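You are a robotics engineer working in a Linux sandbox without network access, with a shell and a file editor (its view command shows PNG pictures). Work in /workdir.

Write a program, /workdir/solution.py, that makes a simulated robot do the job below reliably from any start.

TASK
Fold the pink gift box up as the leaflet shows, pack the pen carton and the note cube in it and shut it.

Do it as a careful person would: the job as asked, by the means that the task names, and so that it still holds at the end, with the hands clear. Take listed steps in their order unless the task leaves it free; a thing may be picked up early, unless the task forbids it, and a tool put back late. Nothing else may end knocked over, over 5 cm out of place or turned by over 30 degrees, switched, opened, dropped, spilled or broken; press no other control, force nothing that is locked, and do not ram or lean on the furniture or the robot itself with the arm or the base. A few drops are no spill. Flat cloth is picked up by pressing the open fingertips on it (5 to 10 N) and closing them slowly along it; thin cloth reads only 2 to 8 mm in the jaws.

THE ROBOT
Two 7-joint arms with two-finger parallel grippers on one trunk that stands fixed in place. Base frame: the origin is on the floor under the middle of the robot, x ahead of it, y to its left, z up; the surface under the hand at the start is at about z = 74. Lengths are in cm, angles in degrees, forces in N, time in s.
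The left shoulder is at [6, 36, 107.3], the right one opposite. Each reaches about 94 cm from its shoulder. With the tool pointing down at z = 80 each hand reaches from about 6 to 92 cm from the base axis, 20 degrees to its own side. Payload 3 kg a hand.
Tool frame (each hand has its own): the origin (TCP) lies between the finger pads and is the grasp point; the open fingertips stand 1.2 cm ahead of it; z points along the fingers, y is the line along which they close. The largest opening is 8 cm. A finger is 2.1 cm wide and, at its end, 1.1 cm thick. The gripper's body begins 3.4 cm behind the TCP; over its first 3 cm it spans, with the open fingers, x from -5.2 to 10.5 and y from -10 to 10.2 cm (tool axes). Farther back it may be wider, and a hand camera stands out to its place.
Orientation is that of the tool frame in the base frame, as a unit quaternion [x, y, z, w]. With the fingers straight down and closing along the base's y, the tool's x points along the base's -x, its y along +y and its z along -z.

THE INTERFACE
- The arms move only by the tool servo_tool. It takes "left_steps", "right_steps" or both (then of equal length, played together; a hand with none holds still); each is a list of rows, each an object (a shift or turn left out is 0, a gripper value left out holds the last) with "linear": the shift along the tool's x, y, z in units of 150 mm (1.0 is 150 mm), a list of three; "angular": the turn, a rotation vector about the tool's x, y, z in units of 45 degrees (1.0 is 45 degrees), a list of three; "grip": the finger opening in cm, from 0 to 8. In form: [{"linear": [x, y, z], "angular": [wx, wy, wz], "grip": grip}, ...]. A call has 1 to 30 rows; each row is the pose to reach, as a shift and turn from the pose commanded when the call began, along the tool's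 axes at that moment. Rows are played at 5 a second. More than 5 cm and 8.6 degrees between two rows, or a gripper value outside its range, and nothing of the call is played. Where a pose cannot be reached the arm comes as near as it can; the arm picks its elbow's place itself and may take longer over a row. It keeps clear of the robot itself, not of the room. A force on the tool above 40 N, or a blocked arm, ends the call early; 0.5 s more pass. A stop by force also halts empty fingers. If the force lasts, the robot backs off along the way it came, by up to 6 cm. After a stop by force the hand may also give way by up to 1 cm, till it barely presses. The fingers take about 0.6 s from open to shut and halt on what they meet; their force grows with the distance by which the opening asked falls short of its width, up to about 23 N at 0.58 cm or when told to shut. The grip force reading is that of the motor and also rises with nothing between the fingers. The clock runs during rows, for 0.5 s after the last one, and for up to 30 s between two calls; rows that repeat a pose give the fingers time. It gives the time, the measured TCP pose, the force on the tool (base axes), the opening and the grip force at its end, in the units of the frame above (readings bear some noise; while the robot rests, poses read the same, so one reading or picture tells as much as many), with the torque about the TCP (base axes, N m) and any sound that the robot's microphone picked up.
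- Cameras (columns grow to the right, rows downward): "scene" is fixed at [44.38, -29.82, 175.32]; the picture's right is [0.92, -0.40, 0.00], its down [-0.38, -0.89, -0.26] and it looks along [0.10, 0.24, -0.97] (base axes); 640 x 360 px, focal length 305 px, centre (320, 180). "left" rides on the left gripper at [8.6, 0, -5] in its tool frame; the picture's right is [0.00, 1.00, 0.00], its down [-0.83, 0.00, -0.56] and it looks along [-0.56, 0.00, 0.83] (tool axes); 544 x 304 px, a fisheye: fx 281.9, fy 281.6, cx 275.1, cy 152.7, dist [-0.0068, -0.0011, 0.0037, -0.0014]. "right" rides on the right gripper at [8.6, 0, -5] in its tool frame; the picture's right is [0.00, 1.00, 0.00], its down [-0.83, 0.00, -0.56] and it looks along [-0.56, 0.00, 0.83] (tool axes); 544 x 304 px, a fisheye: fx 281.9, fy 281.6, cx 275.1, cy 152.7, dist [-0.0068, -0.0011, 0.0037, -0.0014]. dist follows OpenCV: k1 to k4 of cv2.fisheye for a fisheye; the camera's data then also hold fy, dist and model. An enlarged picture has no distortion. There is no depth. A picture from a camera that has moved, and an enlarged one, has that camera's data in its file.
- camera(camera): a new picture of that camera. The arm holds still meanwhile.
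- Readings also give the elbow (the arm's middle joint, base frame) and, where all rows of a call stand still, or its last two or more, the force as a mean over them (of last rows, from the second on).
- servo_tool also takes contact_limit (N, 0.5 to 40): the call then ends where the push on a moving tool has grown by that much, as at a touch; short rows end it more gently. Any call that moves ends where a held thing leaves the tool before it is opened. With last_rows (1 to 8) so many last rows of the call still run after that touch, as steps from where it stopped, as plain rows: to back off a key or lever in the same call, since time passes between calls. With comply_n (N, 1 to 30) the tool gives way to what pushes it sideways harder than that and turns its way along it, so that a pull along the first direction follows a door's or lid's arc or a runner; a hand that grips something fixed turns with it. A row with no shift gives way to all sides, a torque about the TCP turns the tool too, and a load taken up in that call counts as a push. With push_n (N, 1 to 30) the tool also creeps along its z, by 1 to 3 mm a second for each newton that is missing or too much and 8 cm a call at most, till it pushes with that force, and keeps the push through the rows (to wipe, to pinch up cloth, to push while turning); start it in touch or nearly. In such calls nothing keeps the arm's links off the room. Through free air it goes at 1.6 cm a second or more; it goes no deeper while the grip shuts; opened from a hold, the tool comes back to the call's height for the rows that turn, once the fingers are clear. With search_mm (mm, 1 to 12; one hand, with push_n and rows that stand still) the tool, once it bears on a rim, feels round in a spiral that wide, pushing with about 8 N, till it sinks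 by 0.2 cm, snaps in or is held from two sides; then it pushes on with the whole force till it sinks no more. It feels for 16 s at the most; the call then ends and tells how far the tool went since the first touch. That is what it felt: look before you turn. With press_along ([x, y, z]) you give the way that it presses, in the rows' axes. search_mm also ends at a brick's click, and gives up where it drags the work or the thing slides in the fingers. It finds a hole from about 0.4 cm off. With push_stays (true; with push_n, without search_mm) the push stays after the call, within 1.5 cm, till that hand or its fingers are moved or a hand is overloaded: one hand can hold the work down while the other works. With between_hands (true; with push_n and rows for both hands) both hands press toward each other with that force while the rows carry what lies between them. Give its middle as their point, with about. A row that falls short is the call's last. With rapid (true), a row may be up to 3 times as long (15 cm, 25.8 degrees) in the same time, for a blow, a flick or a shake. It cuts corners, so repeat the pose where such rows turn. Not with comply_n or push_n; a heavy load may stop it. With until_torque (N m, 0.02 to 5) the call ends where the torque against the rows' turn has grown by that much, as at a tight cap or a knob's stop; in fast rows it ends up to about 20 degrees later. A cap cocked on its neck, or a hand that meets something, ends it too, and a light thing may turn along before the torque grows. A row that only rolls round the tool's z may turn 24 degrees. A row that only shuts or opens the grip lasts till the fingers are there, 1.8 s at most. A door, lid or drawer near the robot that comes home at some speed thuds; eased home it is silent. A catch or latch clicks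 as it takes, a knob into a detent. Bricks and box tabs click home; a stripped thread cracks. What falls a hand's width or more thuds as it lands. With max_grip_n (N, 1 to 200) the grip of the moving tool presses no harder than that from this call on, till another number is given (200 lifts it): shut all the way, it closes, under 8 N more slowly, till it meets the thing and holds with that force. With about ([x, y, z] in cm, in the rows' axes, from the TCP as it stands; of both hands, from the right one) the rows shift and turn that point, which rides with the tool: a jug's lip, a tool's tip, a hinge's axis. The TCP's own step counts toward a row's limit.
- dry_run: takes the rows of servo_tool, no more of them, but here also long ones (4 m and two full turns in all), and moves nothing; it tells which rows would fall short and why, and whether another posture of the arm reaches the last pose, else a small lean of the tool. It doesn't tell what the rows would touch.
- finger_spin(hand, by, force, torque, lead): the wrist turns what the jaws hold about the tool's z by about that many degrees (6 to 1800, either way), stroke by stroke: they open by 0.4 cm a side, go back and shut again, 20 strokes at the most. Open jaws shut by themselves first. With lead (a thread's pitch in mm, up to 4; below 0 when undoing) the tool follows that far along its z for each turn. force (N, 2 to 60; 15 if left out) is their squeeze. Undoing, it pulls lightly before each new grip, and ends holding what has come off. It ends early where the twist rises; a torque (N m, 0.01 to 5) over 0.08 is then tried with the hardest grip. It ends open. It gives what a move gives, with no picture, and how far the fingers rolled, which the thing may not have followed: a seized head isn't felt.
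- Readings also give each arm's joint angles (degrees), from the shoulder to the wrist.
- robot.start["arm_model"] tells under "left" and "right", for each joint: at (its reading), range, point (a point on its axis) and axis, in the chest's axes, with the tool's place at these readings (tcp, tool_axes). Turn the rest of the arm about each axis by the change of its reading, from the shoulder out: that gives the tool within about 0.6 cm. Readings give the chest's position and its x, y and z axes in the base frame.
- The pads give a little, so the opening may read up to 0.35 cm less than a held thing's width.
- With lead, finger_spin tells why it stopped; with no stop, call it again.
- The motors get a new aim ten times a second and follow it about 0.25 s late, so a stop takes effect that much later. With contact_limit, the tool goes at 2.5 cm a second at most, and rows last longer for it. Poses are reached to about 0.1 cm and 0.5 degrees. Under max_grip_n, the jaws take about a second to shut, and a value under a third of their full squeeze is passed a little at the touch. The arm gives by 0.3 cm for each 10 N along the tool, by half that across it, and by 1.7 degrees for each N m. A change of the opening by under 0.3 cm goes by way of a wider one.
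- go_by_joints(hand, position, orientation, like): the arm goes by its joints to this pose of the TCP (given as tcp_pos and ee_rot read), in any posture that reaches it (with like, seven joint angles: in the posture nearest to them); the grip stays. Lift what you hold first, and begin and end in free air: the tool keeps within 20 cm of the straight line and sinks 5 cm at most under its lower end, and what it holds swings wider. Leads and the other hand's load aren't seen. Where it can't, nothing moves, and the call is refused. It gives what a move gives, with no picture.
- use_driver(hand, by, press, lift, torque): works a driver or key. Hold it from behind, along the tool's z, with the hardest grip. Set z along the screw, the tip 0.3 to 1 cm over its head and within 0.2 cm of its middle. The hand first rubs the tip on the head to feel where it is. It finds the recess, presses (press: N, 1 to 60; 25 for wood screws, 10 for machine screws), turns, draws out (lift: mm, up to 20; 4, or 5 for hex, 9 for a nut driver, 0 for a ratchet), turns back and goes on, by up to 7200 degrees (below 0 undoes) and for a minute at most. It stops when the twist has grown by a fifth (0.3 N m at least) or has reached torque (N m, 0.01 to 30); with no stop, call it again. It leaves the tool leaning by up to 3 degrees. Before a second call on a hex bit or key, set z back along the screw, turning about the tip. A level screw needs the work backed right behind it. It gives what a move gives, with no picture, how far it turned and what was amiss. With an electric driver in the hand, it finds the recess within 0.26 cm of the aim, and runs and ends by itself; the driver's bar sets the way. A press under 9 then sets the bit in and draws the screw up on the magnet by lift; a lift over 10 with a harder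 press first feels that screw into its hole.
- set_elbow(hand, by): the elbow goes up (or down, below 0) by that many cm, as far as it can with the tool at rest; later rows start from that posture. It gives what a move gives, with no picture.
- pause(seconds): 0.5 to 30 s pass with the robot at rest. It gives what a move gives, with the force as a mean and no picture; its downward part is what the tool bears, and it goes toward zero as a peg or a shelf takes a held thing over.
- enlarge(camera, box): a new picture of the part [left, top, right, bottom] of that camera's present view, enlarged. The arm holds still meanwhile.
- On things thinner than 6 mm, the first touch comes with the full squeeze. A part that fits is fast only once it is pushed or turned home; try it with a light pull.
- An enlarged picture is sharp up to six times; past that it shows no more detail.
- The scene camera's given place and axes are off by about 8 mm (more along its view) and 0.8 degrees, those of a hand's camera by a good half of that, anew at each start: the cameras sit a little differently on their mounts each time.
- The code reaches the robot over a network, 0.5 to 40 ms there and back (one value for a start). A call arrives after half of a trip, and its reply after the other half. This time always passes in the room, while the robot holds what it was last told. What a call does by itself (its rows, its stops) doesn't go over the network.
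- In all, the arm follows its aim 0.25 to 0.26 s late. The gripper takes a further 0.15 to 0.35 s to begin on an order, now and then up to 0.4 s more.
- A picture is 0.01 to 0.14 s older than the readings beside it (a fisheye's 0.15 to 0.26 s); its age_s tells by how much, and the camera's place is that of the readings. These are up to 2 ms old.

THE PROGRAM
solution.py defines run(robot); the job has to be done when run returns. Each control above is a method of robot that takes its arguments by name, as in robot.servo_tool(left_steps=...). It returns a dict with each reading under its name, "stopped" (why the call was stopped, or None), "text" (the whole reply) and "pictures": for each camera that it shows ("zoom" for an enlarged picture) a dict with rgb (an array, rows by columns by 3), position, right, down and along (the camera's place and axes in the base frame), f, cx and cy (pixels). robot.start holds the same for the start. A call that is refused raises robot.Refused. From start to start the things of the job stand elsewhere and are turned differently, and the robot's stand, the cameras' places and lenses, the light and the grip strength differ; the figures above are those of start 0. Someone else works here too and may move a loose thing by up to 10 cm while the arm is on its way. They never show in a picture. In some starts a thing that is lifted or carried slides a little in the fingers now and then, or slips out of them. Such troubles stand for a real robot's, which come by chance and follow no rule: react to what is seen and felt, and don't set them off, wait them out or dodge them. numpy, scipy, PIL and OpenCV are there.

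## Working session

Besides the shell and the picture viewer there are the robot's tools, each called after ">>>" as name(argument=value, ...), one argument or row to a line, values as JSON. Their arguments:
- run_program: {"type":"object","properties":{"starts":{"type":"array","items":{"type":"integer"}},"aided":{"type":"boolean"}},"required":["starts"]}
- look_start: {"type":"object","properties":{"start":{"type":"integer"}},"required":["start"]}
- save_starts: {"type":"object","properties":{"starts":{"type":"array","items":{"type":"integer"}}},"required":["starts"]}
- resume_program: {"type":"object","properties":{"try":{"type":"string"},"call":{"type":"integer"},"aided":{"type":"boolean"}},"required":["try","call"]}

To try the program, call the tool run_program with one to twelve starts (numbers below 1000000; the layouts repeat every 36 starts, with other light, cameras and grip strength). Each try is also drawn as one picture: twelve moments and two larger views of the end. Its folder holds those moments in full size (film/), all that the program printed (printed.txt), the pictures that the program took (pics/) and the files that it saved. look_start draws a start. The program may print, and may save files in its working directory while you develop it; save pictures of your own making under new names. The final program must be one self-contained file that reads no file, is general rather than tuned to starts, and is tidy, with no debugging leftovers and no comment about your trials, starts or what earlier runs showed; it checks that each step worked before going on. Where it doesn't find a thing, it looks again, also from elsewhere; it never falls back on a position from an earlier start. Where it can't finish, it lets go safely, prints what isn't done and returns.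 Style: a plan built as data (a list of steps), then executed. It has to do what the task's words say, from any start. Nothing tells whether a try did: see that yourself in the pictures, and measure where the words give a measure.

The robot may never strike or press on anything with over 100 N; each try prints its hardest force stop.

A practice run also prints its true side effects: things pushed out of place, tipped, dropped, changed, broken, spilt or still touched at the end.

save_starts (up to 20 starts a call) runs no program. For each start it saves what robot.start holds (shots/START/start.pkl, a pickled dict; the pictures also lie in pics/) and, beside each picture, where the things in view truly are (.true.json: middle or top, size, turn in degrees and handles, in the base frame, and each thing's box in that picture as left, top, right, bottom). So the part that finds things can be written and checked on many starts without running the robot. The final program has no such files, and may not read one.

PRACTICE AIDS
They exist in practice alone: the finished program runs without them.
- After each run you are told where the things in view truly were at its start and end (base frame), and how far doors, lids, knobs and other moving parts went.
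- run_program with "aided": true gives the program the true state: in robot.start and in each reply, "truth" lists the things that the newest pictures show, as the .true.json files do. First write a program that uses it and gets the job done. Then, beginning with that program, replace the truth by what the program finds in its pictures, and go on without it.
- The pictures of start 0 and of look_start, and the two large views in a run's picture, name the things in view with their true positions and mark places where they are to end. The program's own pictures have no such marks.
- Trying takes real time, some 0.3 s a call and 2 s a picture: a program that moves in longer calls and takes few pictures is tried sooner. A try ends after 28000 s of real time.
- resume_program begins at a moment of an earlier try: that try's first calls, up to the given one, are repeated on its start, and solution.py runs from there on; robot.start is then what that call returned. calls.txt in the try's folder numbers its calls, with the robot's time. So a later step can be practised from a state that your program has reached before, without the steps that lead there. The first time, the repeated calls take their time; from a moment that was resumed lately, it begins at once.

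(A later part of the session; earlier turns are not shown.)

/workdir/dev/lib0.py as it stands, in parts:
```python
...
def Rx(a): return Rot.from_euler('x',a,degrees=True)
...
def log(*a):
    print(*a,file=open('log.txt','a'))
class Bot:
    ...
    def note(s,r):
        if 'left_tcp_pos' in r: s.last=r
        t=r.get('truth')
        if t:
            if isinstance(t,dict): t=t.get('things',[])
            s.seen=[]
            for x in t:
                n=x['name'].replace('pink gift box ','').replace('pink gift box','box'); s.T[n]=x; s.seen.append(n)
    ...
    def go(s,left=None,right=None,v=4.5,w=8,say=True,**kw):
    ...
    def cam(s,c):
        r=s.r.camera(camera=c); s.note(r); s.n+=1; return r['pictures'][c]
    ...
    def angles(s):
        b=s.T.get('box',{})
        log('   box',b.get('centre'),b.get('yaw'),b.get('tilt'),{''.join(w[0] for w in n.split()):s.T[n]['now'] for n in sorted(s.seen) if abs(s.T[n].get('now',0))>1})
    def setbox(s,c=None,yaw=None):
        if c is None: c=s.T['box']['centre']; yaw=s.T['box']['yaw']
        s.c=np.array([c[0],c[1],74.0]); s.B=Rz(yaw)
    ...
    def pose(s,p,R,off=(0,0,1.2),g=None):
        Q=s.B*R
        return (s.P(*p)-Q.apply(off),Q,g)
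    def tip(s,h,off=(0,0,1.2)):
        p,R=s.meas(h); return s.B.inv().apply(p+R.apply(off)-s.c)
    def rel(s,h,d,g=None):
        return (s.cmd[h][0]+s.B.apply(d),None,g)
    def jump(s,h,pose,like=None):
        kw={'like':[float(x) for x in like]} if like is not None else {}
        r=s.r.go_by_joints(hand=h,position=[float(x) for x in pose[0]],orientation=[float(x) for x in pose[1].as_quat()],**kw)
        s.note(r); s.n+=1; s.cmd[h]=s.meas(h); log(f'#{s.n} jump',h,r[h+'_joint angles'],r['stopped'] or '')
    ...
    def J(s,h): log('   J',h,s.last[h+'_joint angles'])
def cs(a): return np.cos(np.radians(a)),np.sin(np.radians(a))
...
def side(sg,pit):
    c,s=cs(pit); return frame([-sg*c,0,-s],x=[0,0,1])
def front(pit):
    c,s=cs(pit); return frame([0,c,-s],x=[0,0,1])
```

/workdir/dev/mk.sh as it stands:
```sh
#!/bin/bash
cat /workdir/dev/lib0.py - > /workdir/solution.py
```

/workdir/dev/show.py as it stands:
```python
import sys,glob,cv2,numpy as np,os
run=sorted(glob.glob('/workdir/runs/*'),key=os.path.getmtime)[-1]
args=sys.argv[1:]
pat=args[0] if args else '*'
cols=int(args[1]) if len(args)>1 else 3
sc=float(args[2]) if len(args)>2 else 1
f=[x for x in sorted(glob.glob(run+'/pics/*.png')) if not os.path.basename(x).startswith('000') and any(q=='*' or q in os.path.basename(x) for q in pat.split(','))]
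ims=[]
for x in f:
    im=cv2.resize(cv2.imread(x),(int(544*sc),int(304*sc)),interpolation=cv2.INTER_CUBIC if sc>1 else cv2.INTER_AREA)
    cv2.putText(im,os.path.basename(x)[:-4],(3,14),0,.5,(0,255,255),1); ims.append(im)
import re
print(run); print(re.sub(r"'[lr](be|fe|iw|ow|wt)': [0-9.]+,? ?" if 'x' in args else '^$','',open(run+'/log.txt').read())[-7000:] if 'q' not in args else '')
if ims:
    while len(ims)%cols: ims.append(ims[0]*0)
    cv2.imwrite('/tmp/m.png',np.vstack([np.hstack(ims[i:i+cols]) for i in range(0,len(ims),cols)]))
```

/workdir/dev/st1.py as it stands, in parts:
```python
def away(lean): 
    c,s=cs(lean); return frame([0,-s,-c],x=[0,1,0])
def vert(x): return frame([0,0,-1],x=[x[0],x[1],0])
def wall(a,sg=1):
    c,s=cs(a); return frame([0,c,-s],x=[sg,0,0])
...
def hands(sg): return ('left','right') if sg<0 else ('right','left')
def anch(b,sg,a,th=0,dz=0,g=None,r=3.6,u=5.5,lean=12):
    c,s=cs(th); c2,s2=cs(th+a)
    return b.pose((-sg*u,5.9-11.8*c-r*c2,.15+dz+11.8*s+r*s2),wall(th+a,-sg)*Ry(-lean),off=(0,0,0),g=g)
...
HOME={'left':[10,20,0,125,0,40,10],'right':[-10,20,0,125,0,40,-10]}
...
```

>>> resume_program(
  try="043_start8",
  call=187,
  aided=true,
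)

```text
start 8: the program ran to its end; ended at 475 s after 13 calls; force stops 1, the hardest at 46 N; side effects: desk set lid is still touched; desk set flap is still touched; picture: runs/044_start8/film.png
truly, at the start (base frame, cm): pink gift box middle [44.5, 6.1, 74.1], turned -93.0 degrees; pen carton middle [66.5, 27.7, 74.8], turned -132.0 degrees; pink gift box inside top [44.9, 6.1, 74.3], turned -93.0 degrees; note cube middle [40.2, -30.6, 75.2], turned 105.0 degrees; pink gift box right back ear middle [52.4, -6.4, 74.1], turned to 0.0 degrees (shut 90.0, open 0.0); pink gift box right inner wall middle [43.6, -12.6, 74.1], turned to 0.0 degrees (shut 90.0, open 0.0); pink gift box right lid wing middle [61.3, -5.5, 74.1], turned to 0.0 degrees (shut 90.0, open 0.0); pink gift box right wall top middle [43.7, -9.6, 74.1], turned to 0.0 degrees (shut 90.0, open 0.0); pink gift box right outer wall middle [43.9, -6.5, 74.1], turned to -0.0 degrees (shut 90.0, open 0.0); pink gift box left inner wall middle [45.5, 24.8, 74.1], turned to 0.0 degrees (shut 90.0, open 0.0); pink gift box left back ear middle [53.6, 17.8, 74.1], turned to 0.0 degrees (shut 90.0, open 0.0); pink gift box left wall top middle [45.3, 21.8, 74.1], turned to 0.0 degrees (shut 90.0, open 0.0); pink gift box back wall middle [53.2, 5.7, 74.1], turned to -0.0 degrees (shut 90.0, open 0.0); pink gift box left lid wing middle [62.3, 15.9, 74.1], turned to 0.0 degrees (shut 90.0, open 0.0); pink gift box left outer wall middle [45.2, 18.7, 74.1], turned to -0.0 degrees (shut 90.0, open 0.0); pink gift box lid middle [61.7, 5.3, 74.1], turned to -0.0 degrees (shut 90.0, open 0.0)
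truly, at the end (base frame, cm): pink gift box middle [43.7, -2.3, 74.1], turned -67.0 degrees; pen carton middle [45.1, -1.5, 75.1], turned -66.0 degrees; pink gift box inside top [44.1, -2.2, 74.3], turned -67.0 degrees; note cube middle [40.8, -3.2, 76.3], turned 113.0 degrees; pink gift box tuck flap middle [47.9, -0.6, 92.9], turned to 44.2 degrees (shut 90.0, open 0.0); pink gift box lid middle [49.2, 0.0, 85.4], turned to -3.1 degrees (shut 90.0, open 0.0); pink gift box left lid wing middle [44.2, 6.9, 85.6], turned to 101.6 degrees (shut 90.0, open 0.0); pink gift box front wall middle [38.2, -4.7, 76.9], turned to 87.2 degrees (shut 90.0, open 0.0); pink gift box right front ear middle [44.3, -12.4, 76.9], turned to 89.5 degrees (shut 90.0, open 0.0); pink gift box right wall top middle [47.5, -11.1, 79.7], turned to 80.4 degrees (shut 90.0, open 0.0); pink gift box right inner wall middle [47.3, -10.7, 77.1], turned to 98.8 degrees (shut 90.0, open 0.0); pink gift box right lid wing middle [50.7, -8.7, 85.6], turned to 94.0 degrees (shut 90.0, open 0.0); pink gift box right outer wall middle [47.6, -11.4, 76.9], turned to 89.6 degrees (shut 90.0, open 0.0); pink gift box left wall top middle [40.0, 6.4, 79.7], turned to 82.4 degrees (shut 90.0, open 0.0); pink gift box left inner wall middle [40.2, 6.1, 77.0], turned to 96.8 degrees (shut 90.0, open 0.0); pink gift box back wall middle [49.1, 0.0, 76.9], turned to 91.4 degrees (shut 90.0, open 0.0)
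truly, parts that move: pink gift box right back ear turns from 90 (shut) to 0 (open) degrees: 0 at the start, 0 to 89.7 on the way, 89.5 at the end; pink gift box right inner wall turns from 90 (shut) to 0 (open) degrees: 0 at the start, 0 to 98.8 on the way, 98.8 at the end; pink gift box right lid wing turns from 90 (shut) to 0 (open) degrees: 0 at the start, 0 to 102.9 on the way, 94 at the end; pink gift box right wall top turns from 90 (shut) to 0 (open) degrees: 0 at the start, 0 to 80.6 on the way, 80.4 at the end; pink gift box right outer wall turns from 90 (shut) to 0 (open) degrees: -0 at the start, -0 to 89.6 on the way, 89.6 at the end; pink gift box left inner wall turns from 90 (shut) to 0 (open) degrees: 0 at the start, 0 to 96.9 on the way, 96.8 at the end; pink gift box left back ear turns from 90 (shut) to 0 (open) degrees: 0 at the start, 0 to 89.5 on the way, 89.5 at the end; pink gift box left wall top turns from 90 (shut) to 0 (open) degrees: 0 at the start, 0 to 82.4 on the way, 82.4 at the end
```

```bash
cd /workdir; python3 dev/show.py '*' 3 .8 x
```

```text
/workdir/runs/044_start8
#1 l tip=[-13.94  14.07  30.24] e=0.25 F=[-1.2 -0.5 -0.9] g=4.43 r tip=[ 2.22 -5.81  3.39] e=0.36 F=[-0.1 -0.1 16.2] g=0.3
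#2 l tip=[-2.78 16.07 21.18] e=0.36 F=[-0.4 -1.8 -0.1] g=5.54
   J left [8.5, 61.5, 32.2, 45.6, -3.9, 116.9, -55.2]
#3 l tip=[-2.96 10.43 17.54] e=0.15 F=[0.1 1.1 3.5] g=5.53
   box [45.2, 2.1, 74.1] -90.0 0 {'bw': 83.8, 'fw': 87.6, 'llw': 101.8, 'l': -23.2, 'rlw': 96.8, 'tf': 55.1}
#4 l tip=[-2.95  6.55 18.65] e=0.57 F=[-2.5  3.5 11.5] g=5.1
   box [45.2, 2.1, 74.1] -90.0 0 {'bw': 89.7, 'fw': 87.6, 'llw': 101.8, 'l': -10.6, 'tf': 55.1}
#5 l tip=[-2.98  4.29 18.14] e=0.65 F=[-2.7  1.6 16.8] g=5.27
   box [45.2, 2.1, 74.1] -90.0 0 {'bw': 90.5, 'fw': 87.4, 'llw': 101.8, 'l': -1.5, 'tf': 53.8}
#6 l tip=[-2.97  4.31 17.23] e=0.76 F=[-2.   2.8 14.5] g=5.11
   box [45.2, 2.1, 74.1] -90.0 0 {'bw': 90.5, 'fw': 87.4, 'llw': 101.8, 'l': -3.5, 'rlw': 80.8, 'tf': 78.0}
#7 l tip=[-2.97  4.34 16.66] e=0.63 F=[2.  5.  8.9] g=4.97
   box [45.2, 2.1, 74.1] -90.0 0 {'bw': 90.5, 'fw': 87.2, 'llw': 101.8, 'l': -4.0, 'rlw': 81.0, 'tf': 89.2}
#9 r tip=[ 7.   -8.04  9.27] e=0.00 F=[ 2.4 -1.7  1.1] g=2.99 stopped in row 10 (left hand): the held thing left the tool; the commanded pose is now the measured one
   box [42.7, 0.4, 74.2] -82.0 0 {'bw': 90.5, 'fw': 87.2, 'llw': 101.7, 'l': -13.7, 'rlw': 85.8, 'tf': 49.2}
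#10 l tip=[-1.03  2.5  15.74] e=0.44 F=[-0.2  2.9  6.3] g=3.94
   box [42.5, -1.6, 74.1] -76.0 0 {'bw': 90.5, 'fw': 87.2, 'llw': 101.6, 'l': -9.5, 'rlw': 102.9, 'tf': 53.5}
#11 l tip=[-0.87  1.16 15.52] e=1.95 F=[-0.5 20.1 32.7] g=4.22
   box [42.7, -1.5, 74.2] -74.0 0 {'bw': 90.5, 'fw': 87.2, 'llw': 101.6, 'l': -2.2, 'rlw': 100.8, 'tf': 53.5}
#13 r tip=[ 2.89 -5.97  9.02] e=0.00 F=[ 2.1  1.2 -1.3] g=5.97 stopped in row 2 (left hand): the force on the tool passed its limit at 46 N (the readings are from after the 
```

View /tmp/m.png

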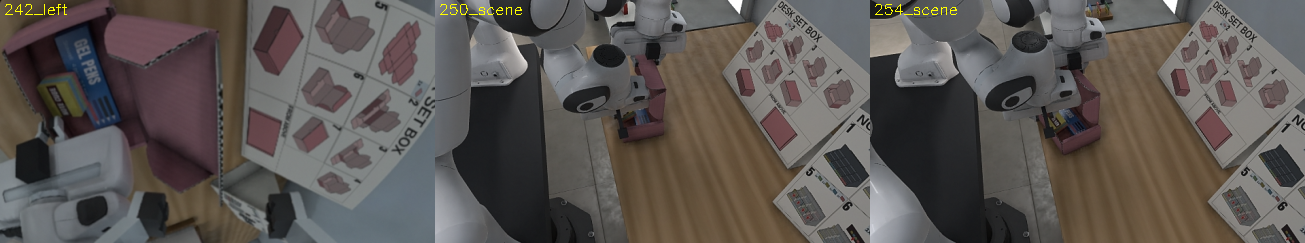

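```bash
cd /workdir
cat >> dev/st1.py <<'E'
def flap3(b,sg,hv=6.2,hold=1):
    W,A=hands(sg); V=vert((sg,0)); S=side(-sg,35); g=3.8
    def O(v,z,g=g): return b.pose((sg*1,v+hv-6.2+1.1+g/2,z),V,g=g)
    b.go(**{W:[b.pose((sg*10,-8,26),V,g=g),b.pose((sg*3,11,26),V),O(8,20.3)]}); b.J(W)
    for seg in (((6.5,20.3),(5.6,20.3),(4.7,20)),((4,19.5),(3.4,18.85),(2.6,18.1)),((2,17.23),(2.05,16.3),(2.15,15.3)),((2.2,14.5),(2.2,13.8))):
        b.go(**{W:[O(*x) for x in seg]+[(None,)]},v=.7); b.angles()
    b.go(**{W:[b.pose((sg*1,hv+.2-x/2 if x>1 else hv-.15,13.8),V,g=x) for x in (3.2,2.6,2,1.4,0,0,0,0,0)]}); b.angles()
    b.note(b.r.pause(seconds=hold)); b.angles()
E
cat dev/st1.py - <<'E' | dev/mk.sh
def run(robot):
    b=Bot(robot); b.cam('right'); b.cam('scene'); b.angles(); b.setbox([43.1,11.4,0],-92); sg=-1; W,A=hands(sg); S=side(1,35); V=vert((-1,0))
    log(b.tip('left'),b.tip('right'),b.last['left_finger_gap'],b.last['right_finger_gap'])
    b.go(right=[b.rel('right',(0,0,0),g=3)]*3+[b.pose((10,-2,10),D),b.pose((28,-2,14),D)]); b.jump('right',b.pose((32,2,22),D),HOME['right'])
    b.go(right=[b.pose((22,6.2,18),S,g=5),b.pose((10,6.2,13.5),S)]); b.go(right=[b.pose((10,6.2,13.5),S,g=0)]*6+[b.pose((10,6.2,13.2),S)]*2); b.cam('scene'); b.angles()
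    b.go(left=[b.rel('left',(0,0,0),g=3)]*4+[b.rel('left',(-1,-1,6)),b.pose((-10,-12,20),V)],v=3); b.angles()
    flap3(b,sg)
    b.go(left=[b.pose((-1,4.3,13.8),V,g=4.5)]*4+[b.pose((-1,4,24),V)],v=2); b.cam('left'); b.angles()
    def fwd(a,g=None,u=10):
        H=np.array([0,5.9,5.63]); return b.pose(H+Rx(a).apply(np.array([u,6.1,13.2])-H),Rx(a)*S,g=g)
    b.go(left=[b.pose((-14,6,26),V,g=0),b.pose((-14,10,26),D)])
    b.go(right=[fwd(a) for a in range(5,46,5)]+[(None,)]); b.angles(); b.J('right')
    def press(phi,r=9.5): c,s=cs(phi); return b.pose((-2,5.9-r*c+.15*s+1.05,5.63+r*s+.15*c),D)
    p=press(45); b.go(left=[(p[0]+[0,0,6],p[1]),p],v=2); b.angles()
    b.go(right=[fwd(45,5)]*4+[fwd(45,u=20)],v=2); b.cam('right'); b.angles()
    for seg in ((40,35,30),(25,20,15),(12,9,6)):
        b.go(left=[press(x) for x in seg]+[(None,)],v=.7); b.angles()
    b.go(left=[press(-6)],v=.3,contact_limit=8); b.angles()
    b.note(b.r.pause(seconds=3)); b.angles()
    b.go(left=[b.rel(W,(0,0,8))],v=1); b.cam(W); b.angles()
E
```

```text
(no output)
```

>>> resume_program(
  try="037_start8",
  call=116,
  aided=true,
)

```text
start 8: the program ran to its end; ended at 320 s after 12 calls; force stops 1, the hardest at 45 N; side effects: desk set flap is still touched; desk set right dust is still touched; picture: runs/045_start8/film.png
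truly, at the start (base frame, cm): pink gift box middle [44.5, 6.1, 74.1], turned -93.0 degrees; pen carton middle [66.5, 27.7, 74.8], turned -132.0 degrees; pink gift box inside top [44.9, 6.1, 74.3], turned -93.0 degrees; note cube middle [40.2, -30.6, 75.2], turned 105.0 degrees; pink gift box right back ear middle [52.4, -6.4, 74.1], turned to 0.0 degrees (shut 90.0, open 0.0); pink gift box right inner wall middle [43.6, -12.6, 74.1], turned to 0.0 degrees (shut 90.0, open 0.0); pink gift box right lid wing middle [61.3, -5.5, 74.1], turned to 0.0 degrees (shut 90.0, open 0.0); pink gift box right wall top middle [43.7, -9.6, 74.1], turned to 0.0 degrees (shut 90.0, open 0.0); pink gift box right outer wall middle [43.9, -6.5, 74.1], turned to -0.0 degrees (shut 90.0, open 0.0); pink gift box left inner wall middle [45.5, 24.8, 74.1], turned to 0.0 degrees (shut 90.0, open 0.0); pink gift box left back ear middle [53.6, 17.8, 74.1], turned to 0.0 degrees (shut 90.0, open 0.0); pink gift box left wall top middle [45.3, 21.8, 74.1], turned to 0.0 degrees (shut 90.0, open 0.0); pink gift box back wall middle [53.2, 5.7, 74.1], turned to -0.0 degrees (shut 90.0, open 0.0); pink gift box left lid wing middle [62.3, 15.9, 74.1], turned to 0.0 degrees (shut 90.0, open 0.0); pink gift box left outer wall middle [45.2, 18.7, 74.1], turned to -0.0 degrees (shut 90.0, open 0.0); pink gift box lid middle [61.7, 5.3, 74.1], turned to -0.0 degrees (shut 90.0, open 0.0)
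truly, at the end (base frame, cm): pink gift box middle [39.7, 8.1, 74.2], turned -65.0 degrees; pen carton middle [66.5, 27.7, 74.8], turned -132.0 degrees; pink gift box inside top [40.1, 8.2, 74.3], turned -65.0 degrees; note cube middle [40.2, -30.6, 75.2], turned 105.0 degrees; pink gift box right lid wing middle [48.6, 0.6, 85.5], turned to 25.2 degrees (shut 90.0, open 0.0); pink gift box tuck flap middle [44.8, 10.4, 93.5], turned to 0.9 degrees (shut 90.0, open 0.0); pink gift box lid middle [45.1, 10.5, 85.4], turned to 3.1 degrees (shut 90.0, open 0.0); pink gift box right wall top middle [43.7, -0.6, 79.7], turned to 79.6 degrees (shut 90.0, open 0.0); pink gift box right back ear middle [46.7, 0.8, 76.8], turned to 89.5 degrees (shut 90.0, open 0.0); pink gift box right inner wall middle [43.5, -0.2, 77.1], turned to 99.5 degrees (shut 90.0, open 0.0); pink gift box right outer wall middle [43.8, -0.9, 76.9], turned to 89.6 degrees (shut 90.0, open 0.0); pink gift box left lid wing middle [40.6, 20.2, 85.5], turned to 0.5 degrees (shut 90.0, open 0.0); pink gift box right front ear middle [40.4, -2.0, 77.0], turned to 89.5 degrees (shut 90.0, open 0.0); pink gift box back wall middle [45.2, 10.6, 76.9], turned to 88.8 degrees (shut 90.0, open 0.0); pink gift box left wall top middle [35.8, 16.7, 79.7], turned to 80.5 degrees (shut 90.0, open 0.0); pink gift box front wall middle [34.1, 5.5, 76.9], turned to 84.7 degrees (shut 90.0, open 0.0)
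truly, parts that move: pink gift box right back ear turns from 90 (shut) to 0 (open) degrees: 0 at the start, 0 to 89.5 on the way, 89.5 at the end; pink gift box right inner wall turns from 90 (shut) to 0 (open) degrees: 0 at the start, 0 to 100.3 on the way, 99.5 at the end; pink gift box right lid wing turns from 90 (shut) to 0 (open) degrees: 0 at the start, 0 to 25.2 on the way, 25.2 at the end; pink gift box right wall top turns from 90 (shut) to 0 (open) degrees: 0 at the start, 0 to 79.8 on the way, 79.6 at the end; pink gift box right outer wall turns from 90 (shut) to 0 (open) degrees: -0 at the start, -0 to 89.6 on the way, 89.6 at the end; pink gift box left inner wall turns from 90 (shut) to 0 (open) degrees: 0 at the start, 0 to 98.7 on the way, 98.7 at the end; pink gift box left back ear turns from 90 (shut) to 0 (open) degrees: 0 at the start, 0 to 89.5 on the way, 89.5 at the end; pink gift box left wall top turns from 90 (shut) to 0 (open) degrees: 0 at the start, 0 to 80.5 on the way, 80.5 at the end
```

```bash
cd /workdir; python3 dev/show.py '*' 3 .8 x
```

```text
/workdir/runs/045_start8
   box [43.2, 11.3, 74.3] -91.0 1 {'bw': 85.0, 'fw': 84.7, }
[-6.37 -6.12  2.4 ] [ 9.87 -0.99  1.24] 0.26 3.01
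#3 r tip=[27.89 -2.11 13.92] e=0.18 F=[ 0.5  0.6 -0.3] g=3.01
#4 jump right [19.3, -15.3, 2.8, 151.6, 0.5, 43.7, 23.9] 
#5 r tip=[ 9.99  6.08 13.76] e=0.29 F=[-0.4  0.7  0.9] g=5.01
#6 r tip=[ 9.99  6.18 13.78] e=0.57 F=[2.7 0.9 8.4] g=0.26
   box [43.1, 11.3, 74.3] -91.0 1 {'fw': 84.7, 'l': 1.7, }
#8 l tip=[ -9.95 -11.86  19.81] e=0.24 F=[ 0.1  0.1 -0.4] g=2.98
   box [43.0, 11.3, 74.2] -91.0 1 {'bw': 88.7, 'fw': 84.7, 'l': 1.2, }
#9 l tip=[-1.23 11.08 20.18] e=0.27 F=[-0.8 -0.7 -0.4] g=3.78
   J left [-93.2, -15.1, 118.4, 127.6, 18.6, 46.7, -78.6]
#10 l tip=[-1.1   7.76 19.97] e=0.13 F=[ 1.3  0.8 -0.2] g=3.75
   box [41.1, 10.0, 74.3] -79.0 1 {'bw': 88.8, 'fw': 84.7, 'l': 1.7, 'rlw': 12.2, 'tf': 3.2}
#11 l tip=[-1.11  5.67 18.26] e=0.22 F=[-0.4  1.4  6.5] g=3.71
   box [39.7, 8.3, 74.3] -67.0 1 {'bw': 88.7, 'fw': 84.7, 'l': 3.4, 'rlw': 23.5, 'tf': 3.3}
#12 l tip=[-1.    5.4  17.88] e=0.00 F=[ 1.6  4.4 11.7] g=3.86 stopped in row 6 (left hand): the force on the tool passed its limit at 45 N (the readings are from after the 
```

View /tmp/m.png

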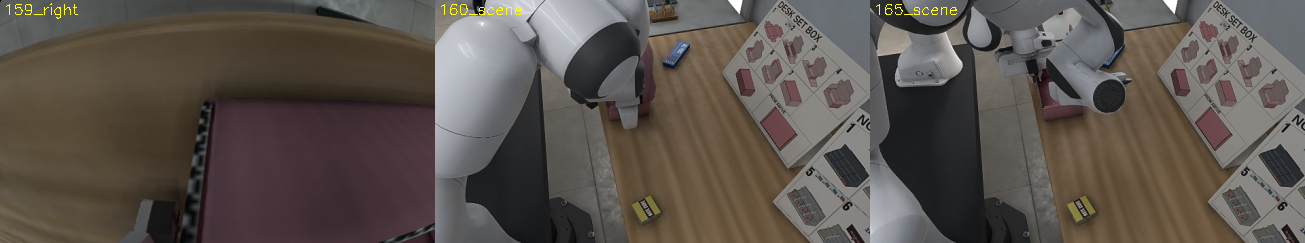

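```bash
cd /workdir
cat >> dev/st1.py <<'E'
def lidpush(b,phi,r,lean=15,u=0,d=0):
    c,s=cs(phi); H=np.array([np.interp(phi,(95,115),(5.9,6.45)),5.63]); P=H+r*np.array([-c,s])+(.15+d)*np.array([s,c]); cl,sl=cs(lean)
    x=np.array([cl,-sl]); z=np.array([-sl,-cl]); T=P+1.05*x*np.clip((phi-lean)/4,-1,1)+z*np.interp(phi,(90-lean-8,90-lean+5),(0,.9))
    return b.pose((u,T[0],T[1]),away(lean))
def flappush(b,phi,th,c0=3.8,p=35,d=0):
    c,s=cs(phi); cf,sf=cs(phi-th); C=np.array([5.9-11.45*c,5.63+11.45*s]); P=C+c0*np.array([-cf,sf])+(.15+d)*np.array([sf,cf]); cp,sp=cs(p)
    T=P-1.05*np.array([sp,cp])*np.clip((th-phi-(90-p))/5,-1,1)
    return b.pose((0,T[0],T[1]),front(p))
def close2(b,F='right',B='left'):
    S=front(35)
    b.go(**{F:[b.pose((0,-12,10),S,g=0),b.pose((0,-5,7.7),S)]},v=2); b.J(F)
    b.go(**{F:[b.pose((0,-5,5.5),S)]},v=.4,contact_limit=3); b.go(**{F:[b.rel(F,(0,0,-.2))]*2})
    p=lidpush(b,128,11.45,d=1)
    b.go(**{B:[(p[0]+[0,0,9],p[1],0),p]}); b.J(B); b.cam('scene'); b.angles()
    for seg in (((120,11.45),(110,11.45),(100,11.45),(90,11.45)),((80,11.45),(72,11),(66,9.5),(60,8)),((55,6.5),(50,5.5),(46,5))):
        b.go(**{B:[lidpush(b,*x) for x in seg]+[(None,)]},v=1); b.angles()
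    b.go(**{F:[b.pose((0,-6.5,7.5),S),b.pose((0,-11,9),S),b.pose((0,-11,14),S),flappush(b,46,50,d=.5)]},v=2); b.cam(F); b.angles()
    for seg in (((44,58),(42,66),(40,74)),((38,82),(36,90),(35,98)),((33,104),(29,106,3.6),(25,106,3.4)),((21,106,3.1),(17,104,2.5))):
        b.go(**{F:[flappush(b,*x) for x in seg]+[(None,)],B:[lidpush(b,x[0],5) for x in seg]},v=2); b.angles()
    b.cam(F)
    b.go(**{F:[b.rel(F,(0,-4,3))]},v=1); b.angles()
    b.go(**{B:[lidpush(b,12,5),lidpush(b,-10,5)]},v=.3,contact_limit=15); b.angles()
    b.note(b.r.pause(seconds=3)); b.angles()
    b.go(**{B:[b.rel(B,(0,0,8))]},v=1); b.cam(F); b.angles()
    b.note(b.r.pause(seconds=5)); b.angles()
E
cat dev/st1.py - <<'E' | dev/mk.sh
def run(robot):
    b=Bot(robot); b.setbox([50,2.2,0],-90); sg=-1; W,A=hands(sg); an=lambda **k: anch(b,sg,88,u=2.5,lean=15,**k)
    b.go(right=[an(r=4.5,dz=0),an(r=4.5,dz=0)],left=[b.pose((-14,14,30),wall(90,sg),g=0)],v=2)
    b.go(right=[an(r=4.5,g=3)]*4+[an(r=8.5),b.pose((4,-16,12),vert((1,0))),b.pose((0,-16,12),front(35))],v=3); b.cam('right'); b.angles()
    close2(b)
E
```

```text
(no output)
```

>>> resume_program(
  try="043_start8",
  call=187,
  aided=true,
)

```text
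start 8: the program ran to its end; ended at 474 s after 11 calls; force stops 1, the hardest at 50 N; side effects: desk set front is still touched; desk set flap is still touched; picture: runs/046_start8/film.png
truly, at the start (base frame, cm): pink gift box middle [44.5, 6.1, 74.1], turned -93.0 degrees; pen carton middle [66.5, 27.7, 74.8], turned -132.0 degrees; pink gift box inside top [44.9, 6.1, 74.3], turned -93.0 degrees; note cube middle [40.2, -30.6, 75.2], turned 105.0 degrees; pink gift box right back ear middle [52.4, -6.4, 74.1], turned to 0.0 degrees (shut 90.0, open 0.0); pink gift box right inner wall middle [43.6, -12.6, 74.1], turned to 0.0 degrees (shut 90.0, open 0.0); pink gift box right lid wing middle [61.3, -5.5, 74.1], turned to 0.0 degrees (shut 90.0, open 0.0); pink gift box right wall top middle [43.7, -9.6, 74.1], turned to 0.0 degrees (shut 90.0, open 0.0); pink gift box right outer wall middle [43.9, -6.5, 74.1], turned to -0.0 degrees (shut 90.0, open 0.0); pink gift box left inner wall middle [45.5, 24.8, 74.1], turned to 0.0 degrees (shut 90.0, open 0.0); pink gift box left back ear middle [53.6, 17.8, 74.1], turned to 0.0 degrees (shut 90.0, open 0.0); pink gift box left wall top middle [45.3, 21.8, 74.1], turned to 0.0 degrees (shut 90.0, open 0.0); pink gift box back wall middle [53.2, 5.7, 74.1], turned to -0.0 degrees (shut 90.0, open 0.0); pink gift box left lid wing middle [62.3, 15.9, 74.1], turned to 0.0 degrees (shut 90.0, open 0.0); pink gift box left outer wall middle [45.2, 18.7, 74.1], turned to -0.0 degrees (shut 90.0, open 0.0); pink gift box lid middle [61.7, 5.3, 74.1], turned to -0.0 degrees (shut 90.0, open 0.0)
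truly, at the end (base frame, cm): pink gift box middle [44.0, 2.2, 74.1], turned -90.0 degrees; pen carton middle [45.2, 2.4, 75.1], turned -89.0 degrees; pink gift box inside top [44.4, 2.2, 74.3], turned -90.0 degrees; note cube middle [41.0, 2.5, 76.4], turned 91.0 degrees; pink gift box lid middle [52.0, 2.2, 84.9], turned to -24.2 degrees (shut 90.0, open 0.0); pink gift box tuck flap middle [52.2, 2.2, 91.4], turned to 82.7 degrees (shut 90.0, open 0.0); pink gift box back wall middle [49.9, 2.2, 76.9], turned to 91.4 degrees (shut 90.0, open 0.0); pink gift box front wall middle [38.0, 2.2, 76.9], turned to 87.6 degrees (shut 90.0, open 0.0); pink gift box left wall top middle [44.0, 11.7, 79.7], turned to 82.3 degrees (shut 90.0, open 0.0); pink gift box right lid wing middle [50.3, -6.2, 85.9], turned to 96.8 degrees (shut 90.0, open 0.0); pink gift box right wall top middle [44.1, -7.3, 79.7], turned to 80.6 degrees (shut 90.0, open 0.0); pink gift box left inner wall middle [44.0, 11.3, 77.0], turned to 96.9 degrees (shut 90.0, open 0.0); pink gift box left lid wing middle [50.2, 10.5, 85.8], turned to 101.7 degrees (shut 90.0, open 0.0); pink gift box right inner wall middle [44.1, -7.0, 77.1], turned to 98.6 degrees (shut 90.0, open 0.0); pink gift box left outer wall middle [44.0, 12.0, 76.9], turned to 89.5 degrees (shut 90.0, open 0.0); pink gift box right outer wall middle [44.1, -7.7, 76.9], turned to 89.6 degrees (shut 90.0, open 0.0)
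truly, parts that move: pink gift box right back ear turns from 90 (shut) to 0 (open) degrees: 0 at the start, 0 to 89.5 on the way, 89.5 at the end; pink gift box right inner wall turns from 90 (shut) to 0 (open) degrees: 0 at the start, 0 to 98.6 on the way, 98.6 at the end; pink gift box right lid wing turns from 90 (shut) to 0 (open) degrees: 0 at the start, 0 to 96.8 on the way, 96.8 at the end; pink gift box right wall top turns from 90 (shut) to 0 (open) degrees: 0 at the start, 0 to 80.6 on the way, 80.6 at the end; pink gift box right outer wall turns from 90 (shut) to 0 (open) degrees: -0 at the start, -0 to 89.6 on the way, 89.6 at the end; pink gift box left inner wall turns from 90 (shut) to 0 (open) degrees: 0 at the start, 0 to 96.9 on the way, 96.9 at the end; pink gift box left back ear turns from 90 (shut) to 0 (open) degrees: 0 at the start, 0 to 89.5 on the way, 89.5 at the end; pink gift box left wall top turns from 90 (shut) to 0 (open) degrees: 0 at the start, 0 to 82.3 on the way, 82.3 at the end
```

```bash
cd /workdir; python3 dev/show.py '*' 3 .8 x
```

```text
/workdir/runs/046_start8
#1 l tip=[-13.88  14.12  30.11] e=0.20 F=[ 0.4 -0.9  0.6] g=0.0 r tip=[ 2.38 -5.9   3.39] e=0.24 F=[0.7 1.1 4.9] g=0.27
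#2 r tip=[ -0.02 -15.95  11.71] e=0.29 F=[ 0.3 -0.6  0.7] g=2.99
   box [50.1, 2.0, 74.1] -90.0 0 {'bw': 83.7, 'fw': 87.6, 'llw': 101.8, 'tf': 55.1}
#4 r tip=[-0.04 -4.87  7.2 ] e=0.52 F=[0.1 0.1 0.6] g=0.02
   J right [61.2, 24.9, -8.3, 132.6, -108.3, 40.9, -25.0]
#5 r tip=[-0.05 -4.89  6.08] e=0.00 F=[-0.2  1.3 -0.4] g=0.02 TOUCH
#6 r tip=[-0.06 -4.94  6.05] e=0.18 F=[1.2 1.2 1.5] g=0.02
#7 l tip=[ 0.5  14.94 13.1 ] e=0.62 F=[0.  0.  0.5] g=0.0
   J left [-0.4, 52.4, 40.7, 77.9, -24.0, 73.6, -139.1]
   box [50.0, 2.0, 74.1] -90.0 0 {'bw': 83.7, 'fw': 87.6, 'llw': 101.8, 'l': -25.8, 'rlw': 96.8, 'tf': 55.1}
#9 l tip=[ 0.22  6.94 16.12] e=0.30 F=[-0.4  0.5 -1. ] g=0.0
   box [46.7, 2.1, 74.5] -90.0 3 {'bw': 83.7, 'fw': 87.6, 'llw': 101.8, 'l': -12.6, 'rlw': 96.8, 'tf': 55.0}
#10 l tip=[ 0.19  3.12 12.91] e=0.59 F=[-0.6  1.3  7. ] g=0.0
   box [44.0, 2.2, 74.1] -90.0 0 {'bw': 83.8, 'fw': 87.6, 'llw': 101.7, 'l': -4.4, 'rlw': 96.8, 'tf': 62.4}
#11 l tip=[ 0.18  4.62 12.15] e=0.00 F=[1.9 2.5 7.5] g=0.0 stopped in row 6 (left hand): the force on the tool passed its limit at 50 N (the readings are from after the 
```

View /tmp/m.png

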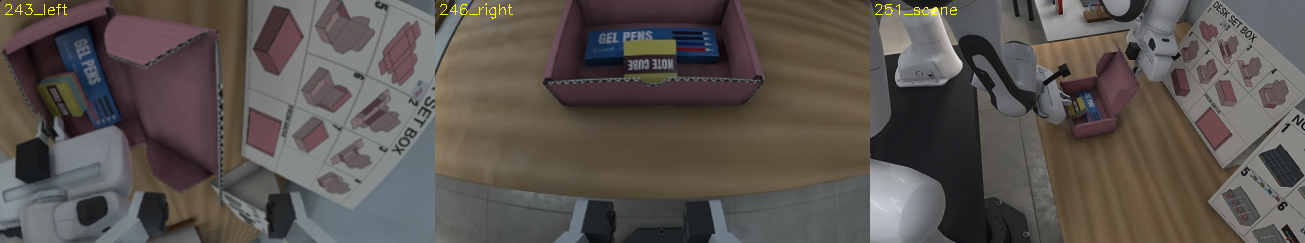

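```bash
cd /workdir; python3 - <<'E'
s=open('dev/st1.py').read()
s=s.replace("""b.go(**{F:[b.pose((0,-12,10),S,g=0),b.pose((0,-5,7.7),S)]},v=2); b.J(F)
    b.go(**{F:[b.pose((0,-5,5.5),S)]},v=.4,contact_limit=3); b.go(**{F:[b.rel(F,(0,0,-.2))]*2})
""","""b.go(**{F:[b.pose((0,-12,8),S,g=4),b.pose((0,-7.5,6.2),S),b.pose((0,-6.2,5.8),S)]},v=2); b.J(F)
""")
s=s.replace("[b.pose((0,-6.5,7.5),S),b.pose((0,-11,9),S)","[b.pose((0,-7.5,6.5),S),b.pose((0,-11,9),S)")
open('dev/st1.py','w').write(s)
E
tail -7 solution.py > /tmp/run.py; cat /tmp/run.py | tail -5 > /tmp/r2.py; cat dev/st1.py /tmp/r2.py | dev/mk.sh; tail -8 solution.py
```

```text
    b.note(b.r.pause(seconds=3)); b.angles()
    b.go(**{B:[b.rel(B,(0,0,8))]},v=1); b.cam(F); b.angles()
    b.note(b.r.pause(seconds=5)); b.angles()
def run(robot):
    b=Bot(robot); b.setbox([50,2.2,0],-90); sg=-1; W,A=hands(sg); an=lambda **k: anch(b,sg,88,u=2.5,lean=15,**k)
    b.go(right=[an(r=4.5,dz=0),an(r=4.5,dz=0)],left=[b.pose((-14,14,30),wall(90,sg),g=0)],v=2)
    b.go(right=[an(r=4.5,g=3)]*4+[an(r=8.5),b.pose((4,-16,12),vert((1,0))),b.pose((0,-16,12),front(35))],v=3); b.cam('right'); b.angles()
    close2(b)
```

>>> resume_program(
  try="043_start8",
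  call=187,
  aided=true,
)

```text
start 8: the program ran to its end; ended at 495 s after 22 calls; force stops 0; side effects: none; picture: runs/047_start8/film.png
truly, at the start (base frame, cm): pink gift box middle [44.5, 6.1, 74.1], turned -93.0 degrees; pen carton middle [66.5, 27.7, 74.8], turned -132.0 degrees; pink gift box inside top [44.9, 6.1, 74.3], turned -93.0 degrees; note cube middle [40.2, -30.6, 75.2], turned 105.0 degrees; pink gift box right back ear middle [52.4, -6.4, 74.1], turned to 0.0 degrees (shut 90.0, open 0.0); pink gift box right inner wall middle [43.6, -12.6, 74.1], turned to 0.0 degrees (shut 90.0, open 0.0); pink gift box right lid wing middle [61.3, -5.5, 74.1], turned to 0.0 degrees (shut 90.0, open 0.0); pink gift box right wall top middle [43.7, -9.6, 74.1], turned to 0.0 degrees (shut 90.0, open 0.0); pink gift box right outer wall middle [43.9, -6.5, 74.1], turned to -0.0 degrees (shut 90.0, open 0.0); pink gift box left inner wall middle [45.5, 24.8, 74.1], turned to 0.0 degrees (shut 90.0, open 0.0); pink gift box left back ear middle [53.6, 17.8, 74.1], turned to 0.0 degrees (shut 90.0, open 0.0); pink gift box left wall top middle [45.3, 21.8, 74.1], turned to 0.0 degrees (shut 90.0, open 0.0); pink gift box back wall middle [53.2, 5.7, 74.1], turned to -0.0 degrees (shut 90.0, open 0.0); pink gift box left lid wing middle [62.3, 15.9, 74.1], turned to 0.0 degrees (shut 90.0, open 0.0); pink gift box left outer wall middle [45.2, 18.7, 74.1], turned to -0.0 degrees (shut 90.0, open 0.0); pink gift box lid middle [61.7, 5.3, 74.1], turned to -0.0 degrees (shut 90.0, open 0.0)
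truly, at the end (base frame, cm): pink gift box middle [49.7, 1.9, 74.1], turned -91.0 degrees; pen carton middle [51.0, 2.0, 75.1], turned -90.0 degrees; pink gift box inside top [50.1, 1.9, 74.3], turned -91.0 degrees; note cube middle [46.8, 2.2, 76.4], turned 90.0 degrees; pink gift box tuck flap middle [44.1, 2.0, 86.3], turned to 46.4 degrees (shut 90.0, open 0.0); pink gift box lid middle [51.0, 1.9, 83.2], turned to 50.7 degrees (shut 90.0, open 0.0); pink gift box front wall middle [43.8, 2.0, 76.9], turned to 88.2 degrees (shut 90.0, open 0.0); pink gift box left lid wing middle [49.8, 10.2, 81.7], turned to 101.6 degrees (shut 90.0, open 0.0); pink gift box right lid wing middle [49.5, -6.5, 81.7], turned to 96.8 degrees (shut 90.0, open 0.0); pink gift box left wall top middle [49.9, 11.4, 79.7], turned to 82.3 degrees (shut 90.0, open 0.0); pink gift box back wall middle [55.6, 1.8, 76.9], turned to 91.4 degrees (shut 90.0, open 0.0); pink gift box right wall top middle [49.6, -7.6, 79.7], turned to 80.4 degrees (shut 90.0, open 0.0); pink gift box left inner wall middle [49.9, 11.1, 77.0], turned to 96.8 degrees (shut 90.0, open 0.0); pink gift box right inner wall middle [49.6, -7.2, 77.1], turned to 98.7 degrees (shut 90.0, open 0.0); pink gift box left outer wall middle [49.9, 11.8, 76.9], turned to 89.5 degrees (shut 90.0, open 0.0); pink gift box right outer wall middle [49.6, -7.9, 76.9], turned to 89.6 degrees (shut 90.0, open 0.0)
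truly, parts that move: pink gift box right back ear turns from 90 (shut) to 0 (open) degrees: 0 at the start, 0 to 89.5 on the way, 89.5 at the end; pink gift box right inner wall turns from 90 (shut) to 0 (open) degrees: 0 at the start, 0 to 98.7 on the way, 98.7 at the end; pink gift box right lid wing turns from 90 (shut) to 0 (open) degrees: 0 at the start, 0 to 96.8 on the way, 96.8 at the end; pink gift box right wall top turns from 90 (shut) to 0 (open) degrees: 0 at the start, 0 to 80.6 on the way, 80.4 at the end; pink gift box right outer wall turns from 90 (shut) to 0 (open) degrees: -0 at the start, -0 to 89.6 on the way, 89.6 at the end; pink gift box left inner wall turns from 90 (shut) to 0 (open) degrees: 0 at the start, 0 to 96.9 on the way, 96.8 at the end; pink gift box left back ear turns from 90 (shut) to 0 (open) degrees: 0 at the start, 0 to 89.5 on the way, 89.5 at the end; pink gift box left wall top turns from 90 (shut) to 0 (open) degrees: 0 at the start, 0 to 82.3 on the way, 82.3 at the end
```

```bash
cd /workdir; python3 dev/show.py '*' 3 .8 x
```

```text
/workdir/runs/047_start8
#1 l tip=[-13.85  14.15  30.11] e=0.25 F=[ 0.7 -0.9  0.5] g=0.0 r tip=[ 2.36 -5.87  3.39] e=0.24 F=[1.6 0.8 6. ] g=0.27
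#2 r tip=[ -0.03 -15.91  11.76] e=0.26 F=[ 0.4 -0.8  0.6] g=2.99
   box [50.1, 2.0, 74.1] -90.0 0 {'bw': 83.7, 'fw': 87.6, 'llw': 101.8, 'tf': 55.1}
#4 r tip=[-0.   -6.21  5.33] e=0.47 F=[ 0.3 -0.9  2.5] g=3.99
   J right [62.0, 27.1, -7.3, 132.8, -108.7, 42.7, -22.3]
#5 l tip=[ 0.16 15.08 13.04] e=0.31 F=[ 0.1 -0.1 -0.1] g=0.0
   J left [-0.4, 52.4, 40.6, 77.9, -24.5, 73.8, -139.2]
   box [50.3, 2.0, 74.1] -90.0 0 {'bw': 83.7, 'fw': 88.3, 'llw': 101.8, 'l': -25.8, 'rlw': 96.8, 'tf': 55.1}
#7 l tip=[ 0.08  6.93 15.92] e=0.13 F=[1.1 0.3 0.4] g=0.0
   box [50.4, 2.0, 74.3] -90.0 1 {'bw': 83.8, 'fw': 88.3, 'llw': 101.8, 'l': 10.6, 'rlw': 96.8, 'tf': 55.0}
#8 l tip=[ 0.03  3.09 12.5 ] e=0.15 F=[0.8 1.4 0.5] g=0.0
   box [50.3, 2.0, 74.2] -90.0 0 {'bw': 89.1, 'fw': 88.3, 'llw': 101.7, 'l': 32.1, 'rlw': 96.8, 'tf': 54.9}
#9 l tip=[0.16 3.55 9.22] e=0.23 F=[-0.3  1.9  3.4] g=0.0
   box [50.3, 2.0, 74.1] -90.0 0 {'bw': 91.4, 'fw': 88.3, 'llw': 101.7, 'l': 42.5, 'rlw': 96.8, 'tf': 54.3}
#10 r tip=[-0.02 -5.44 14.86] e=0.29 F=[-0.5  0.8 -0.1] g=4.0
   box [49.9, 2.0, 74.1] -90.0 0 {'bw': 91.4, 'fw': 88.3, 'llw': 101.6, 'l': 39.1, 'rlw': 96.8, 'tf': 57.6}
#12 l tip=[0.08 3.2  8.83] e=0.17 F=[ 0.3 -0.3 -0.2] g=0.0 r tip=[-0.04 -5.75 11.66] e=0.31 F=[-0.7  0.2  1.5] g=3.95
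   box [49.9, 2.0, 74.1] -90.0 0 {'bw': 91.4, 'fw': 88.3, 'llw': 101.6, 'l': 47.5, 'rlw': 96.8, 'tf': 78.0}
#13 l tip=[0.02 2.93 8.48] e=0.14 F=[0.1 0.2 0. ] g=0.0 r tip=[ 0.15 -6.18  7.7 ] e=0.42 F=[ 0.1 -1.   1.3] g=3.99
   box [50.7, 1.9, 74.1] -90.0 0 {'bw': 91.4, 'fw': 88.3, 'llw': 101.6, 'l': 63.0, 'rlw': 96.8, 'tf': 79.1}
#14 l tip=[0.05 2.47 7.7 ] e=0.11 F=[0. 0. 0.] g=0.0 r tip=[ 0.01 -6.06  5.95] e=0.44 F=[ 0.7 -0.9  1.4] g=3.98
   box [51.5, 1.9, 74.1] -91.0 0 {'bw': 91.4, 'fw': 88.3, 'llw': 101.6, 'l': 70.8, 'rlw': 96.8, 'tf': 73.3}
#15 l tip=[0.02 1.74 7.24] e=0.16 F=[-0.2  1.6  1.3] g=0.0 r tip=[-0.02 -6.28  5.29] e=0.48 F=[ 0.2 -1.8  1. ] g=3.98
   box [51.5, 2.0, 74.1] -90.0 0 {'bw': 91.4, 'fw': 88.3, 'llw': 101.6, 'l': 73.9, 'rlw': 96.8, 'tf': 70.3}
#17 r tip=[  0.01 -10.09   8.21] e=0.44 F=[-0.2 -0.1  0. ] g=3.98
   box [51.5, 2.0, 74.1] -90.0 0 {'bw': 91.4, 'fw': 88.3, 'llw': 101.6, 'l': 73.7, 'rlw': 96.8, 'tf': 55.2}
#18 l tip=[0.09 0.18 6.38] e=0.00 F=[-0.2  0.8  3.3] g=0.0 TOUCH
   box [50.1, 1.9, 74.1] -91.0 0 {'bw': 91.4, 'fw': 88.3, 'llw': 101.6, 'l': 84.7, 'rlw': 96.8, 'tf': 43.5}
   box [50.1, 1.9, 74.1] -91.0 0 {'bw': 91.4, 'fw': 88.2, 'llw': 101.6, 'l': 84.8, 'rlw': 96.8, 'tf': 43.5}
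#19 l tip=[ 0.02  0.2  14.34] e=0.08 F=[-0.4 -0.6 -0.5] g=0.0
   box [49.7, 1.9, 74.1] -91.0 0 {'bw': 91.4, 'fw': 88.2, 'llw': 101.6, 'l': 50.7, 'rlw': 96.8, 'tf': 46.4}
   box [49.7, 1.9, 74.1] -91.0 0 {'bw': 91.4, 'fw': 88.2, 'llw': 101.6, 'l': 50.7, 'rlw': 96.8, 'tf': 46.4}
```

View /tmp/m.png

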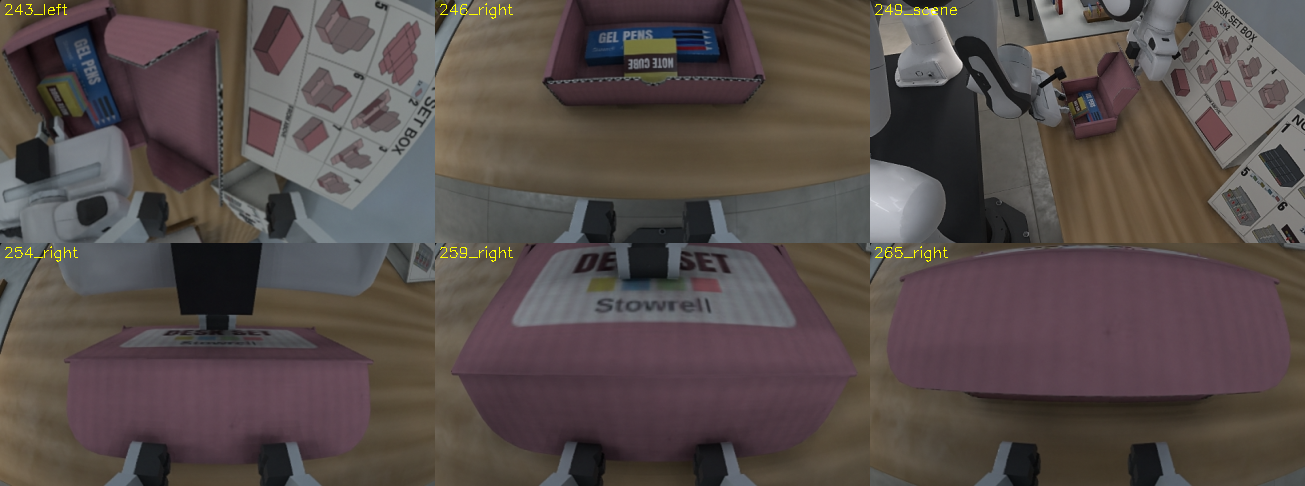

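```bash
cd /workdir; sed -n '186,199p' runs/047_start8/calls.txt; cat dev/st1.py - <<'E' | dev/mk.sh
def run(robot):
    b=Bot(robot); b.setbox([50.2,2.0,0],-90); F='right'; B='left'; S=front(35)
    f=lambda v,z: b.pose((0,v,z+.4),S)
    b.go(right=[f(-7.5,6.1),f(-12,7),f(-13,10.3)],v=2); b.cam(F); b.angles()
    b.go(left=[lidpush(b,40,5),lidpush(b,33,5),(None,)],v=.5); b.angles()
    for seg in (((-10,10.3),(-8.5,10.1)),((-7.5,9.7),(-6.5,9.3)),((-5.8,9),(-5.3,8.9)),((-4.9,8.85),)):
        b.go(right=[f(*x) for x in seg]+[(None,)],v=.6); b.angles()
    b.cam(F)
    for seg in (((29,-5.15,8.2),(25,-5.35,7.5)),((21,-5.6,6.9),(17,-5.85,6.4))):
        b.go(right=[f(*x[1:]) for x in seg]+[(None,)],left=[lidpush(b,x[0],5) for x in seg],v=2); b.angles()
    b.cam(F)
    b.go(**{F:[b.rel(F,(0,-4,3))]},v=1); b.angles()
    for a in (8,2,-3,-7):
        b.go(**{B:[lidpush(b,a,5),(None,)]},v=.3); b.angles()
    b.note(b.r.pause(seconds=3)); b.angles()
    b.go(**{B:[b.rel(B,(0,0,8))]},v=1); b.cam(F); b.angles()
    b.note(b.r.pause(seconds=5)); b.angles()
E
```

```text
186 451.1 s servo_tool
187 451.1 s camera
188 452.9 s servo_tool
189 459.1 s servo_tool
190 459.1 s camera
191 461.1 s servo_tool
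192 464.4 s servo_tool
193 464.4 s camera
194 467.6 s servo_tool
195 470.0 s servo_tool
196 471.7 s servo_tool
197 474.3 s servo_tool
198 474.3 s camera
199 475.7 s servo_tool
```

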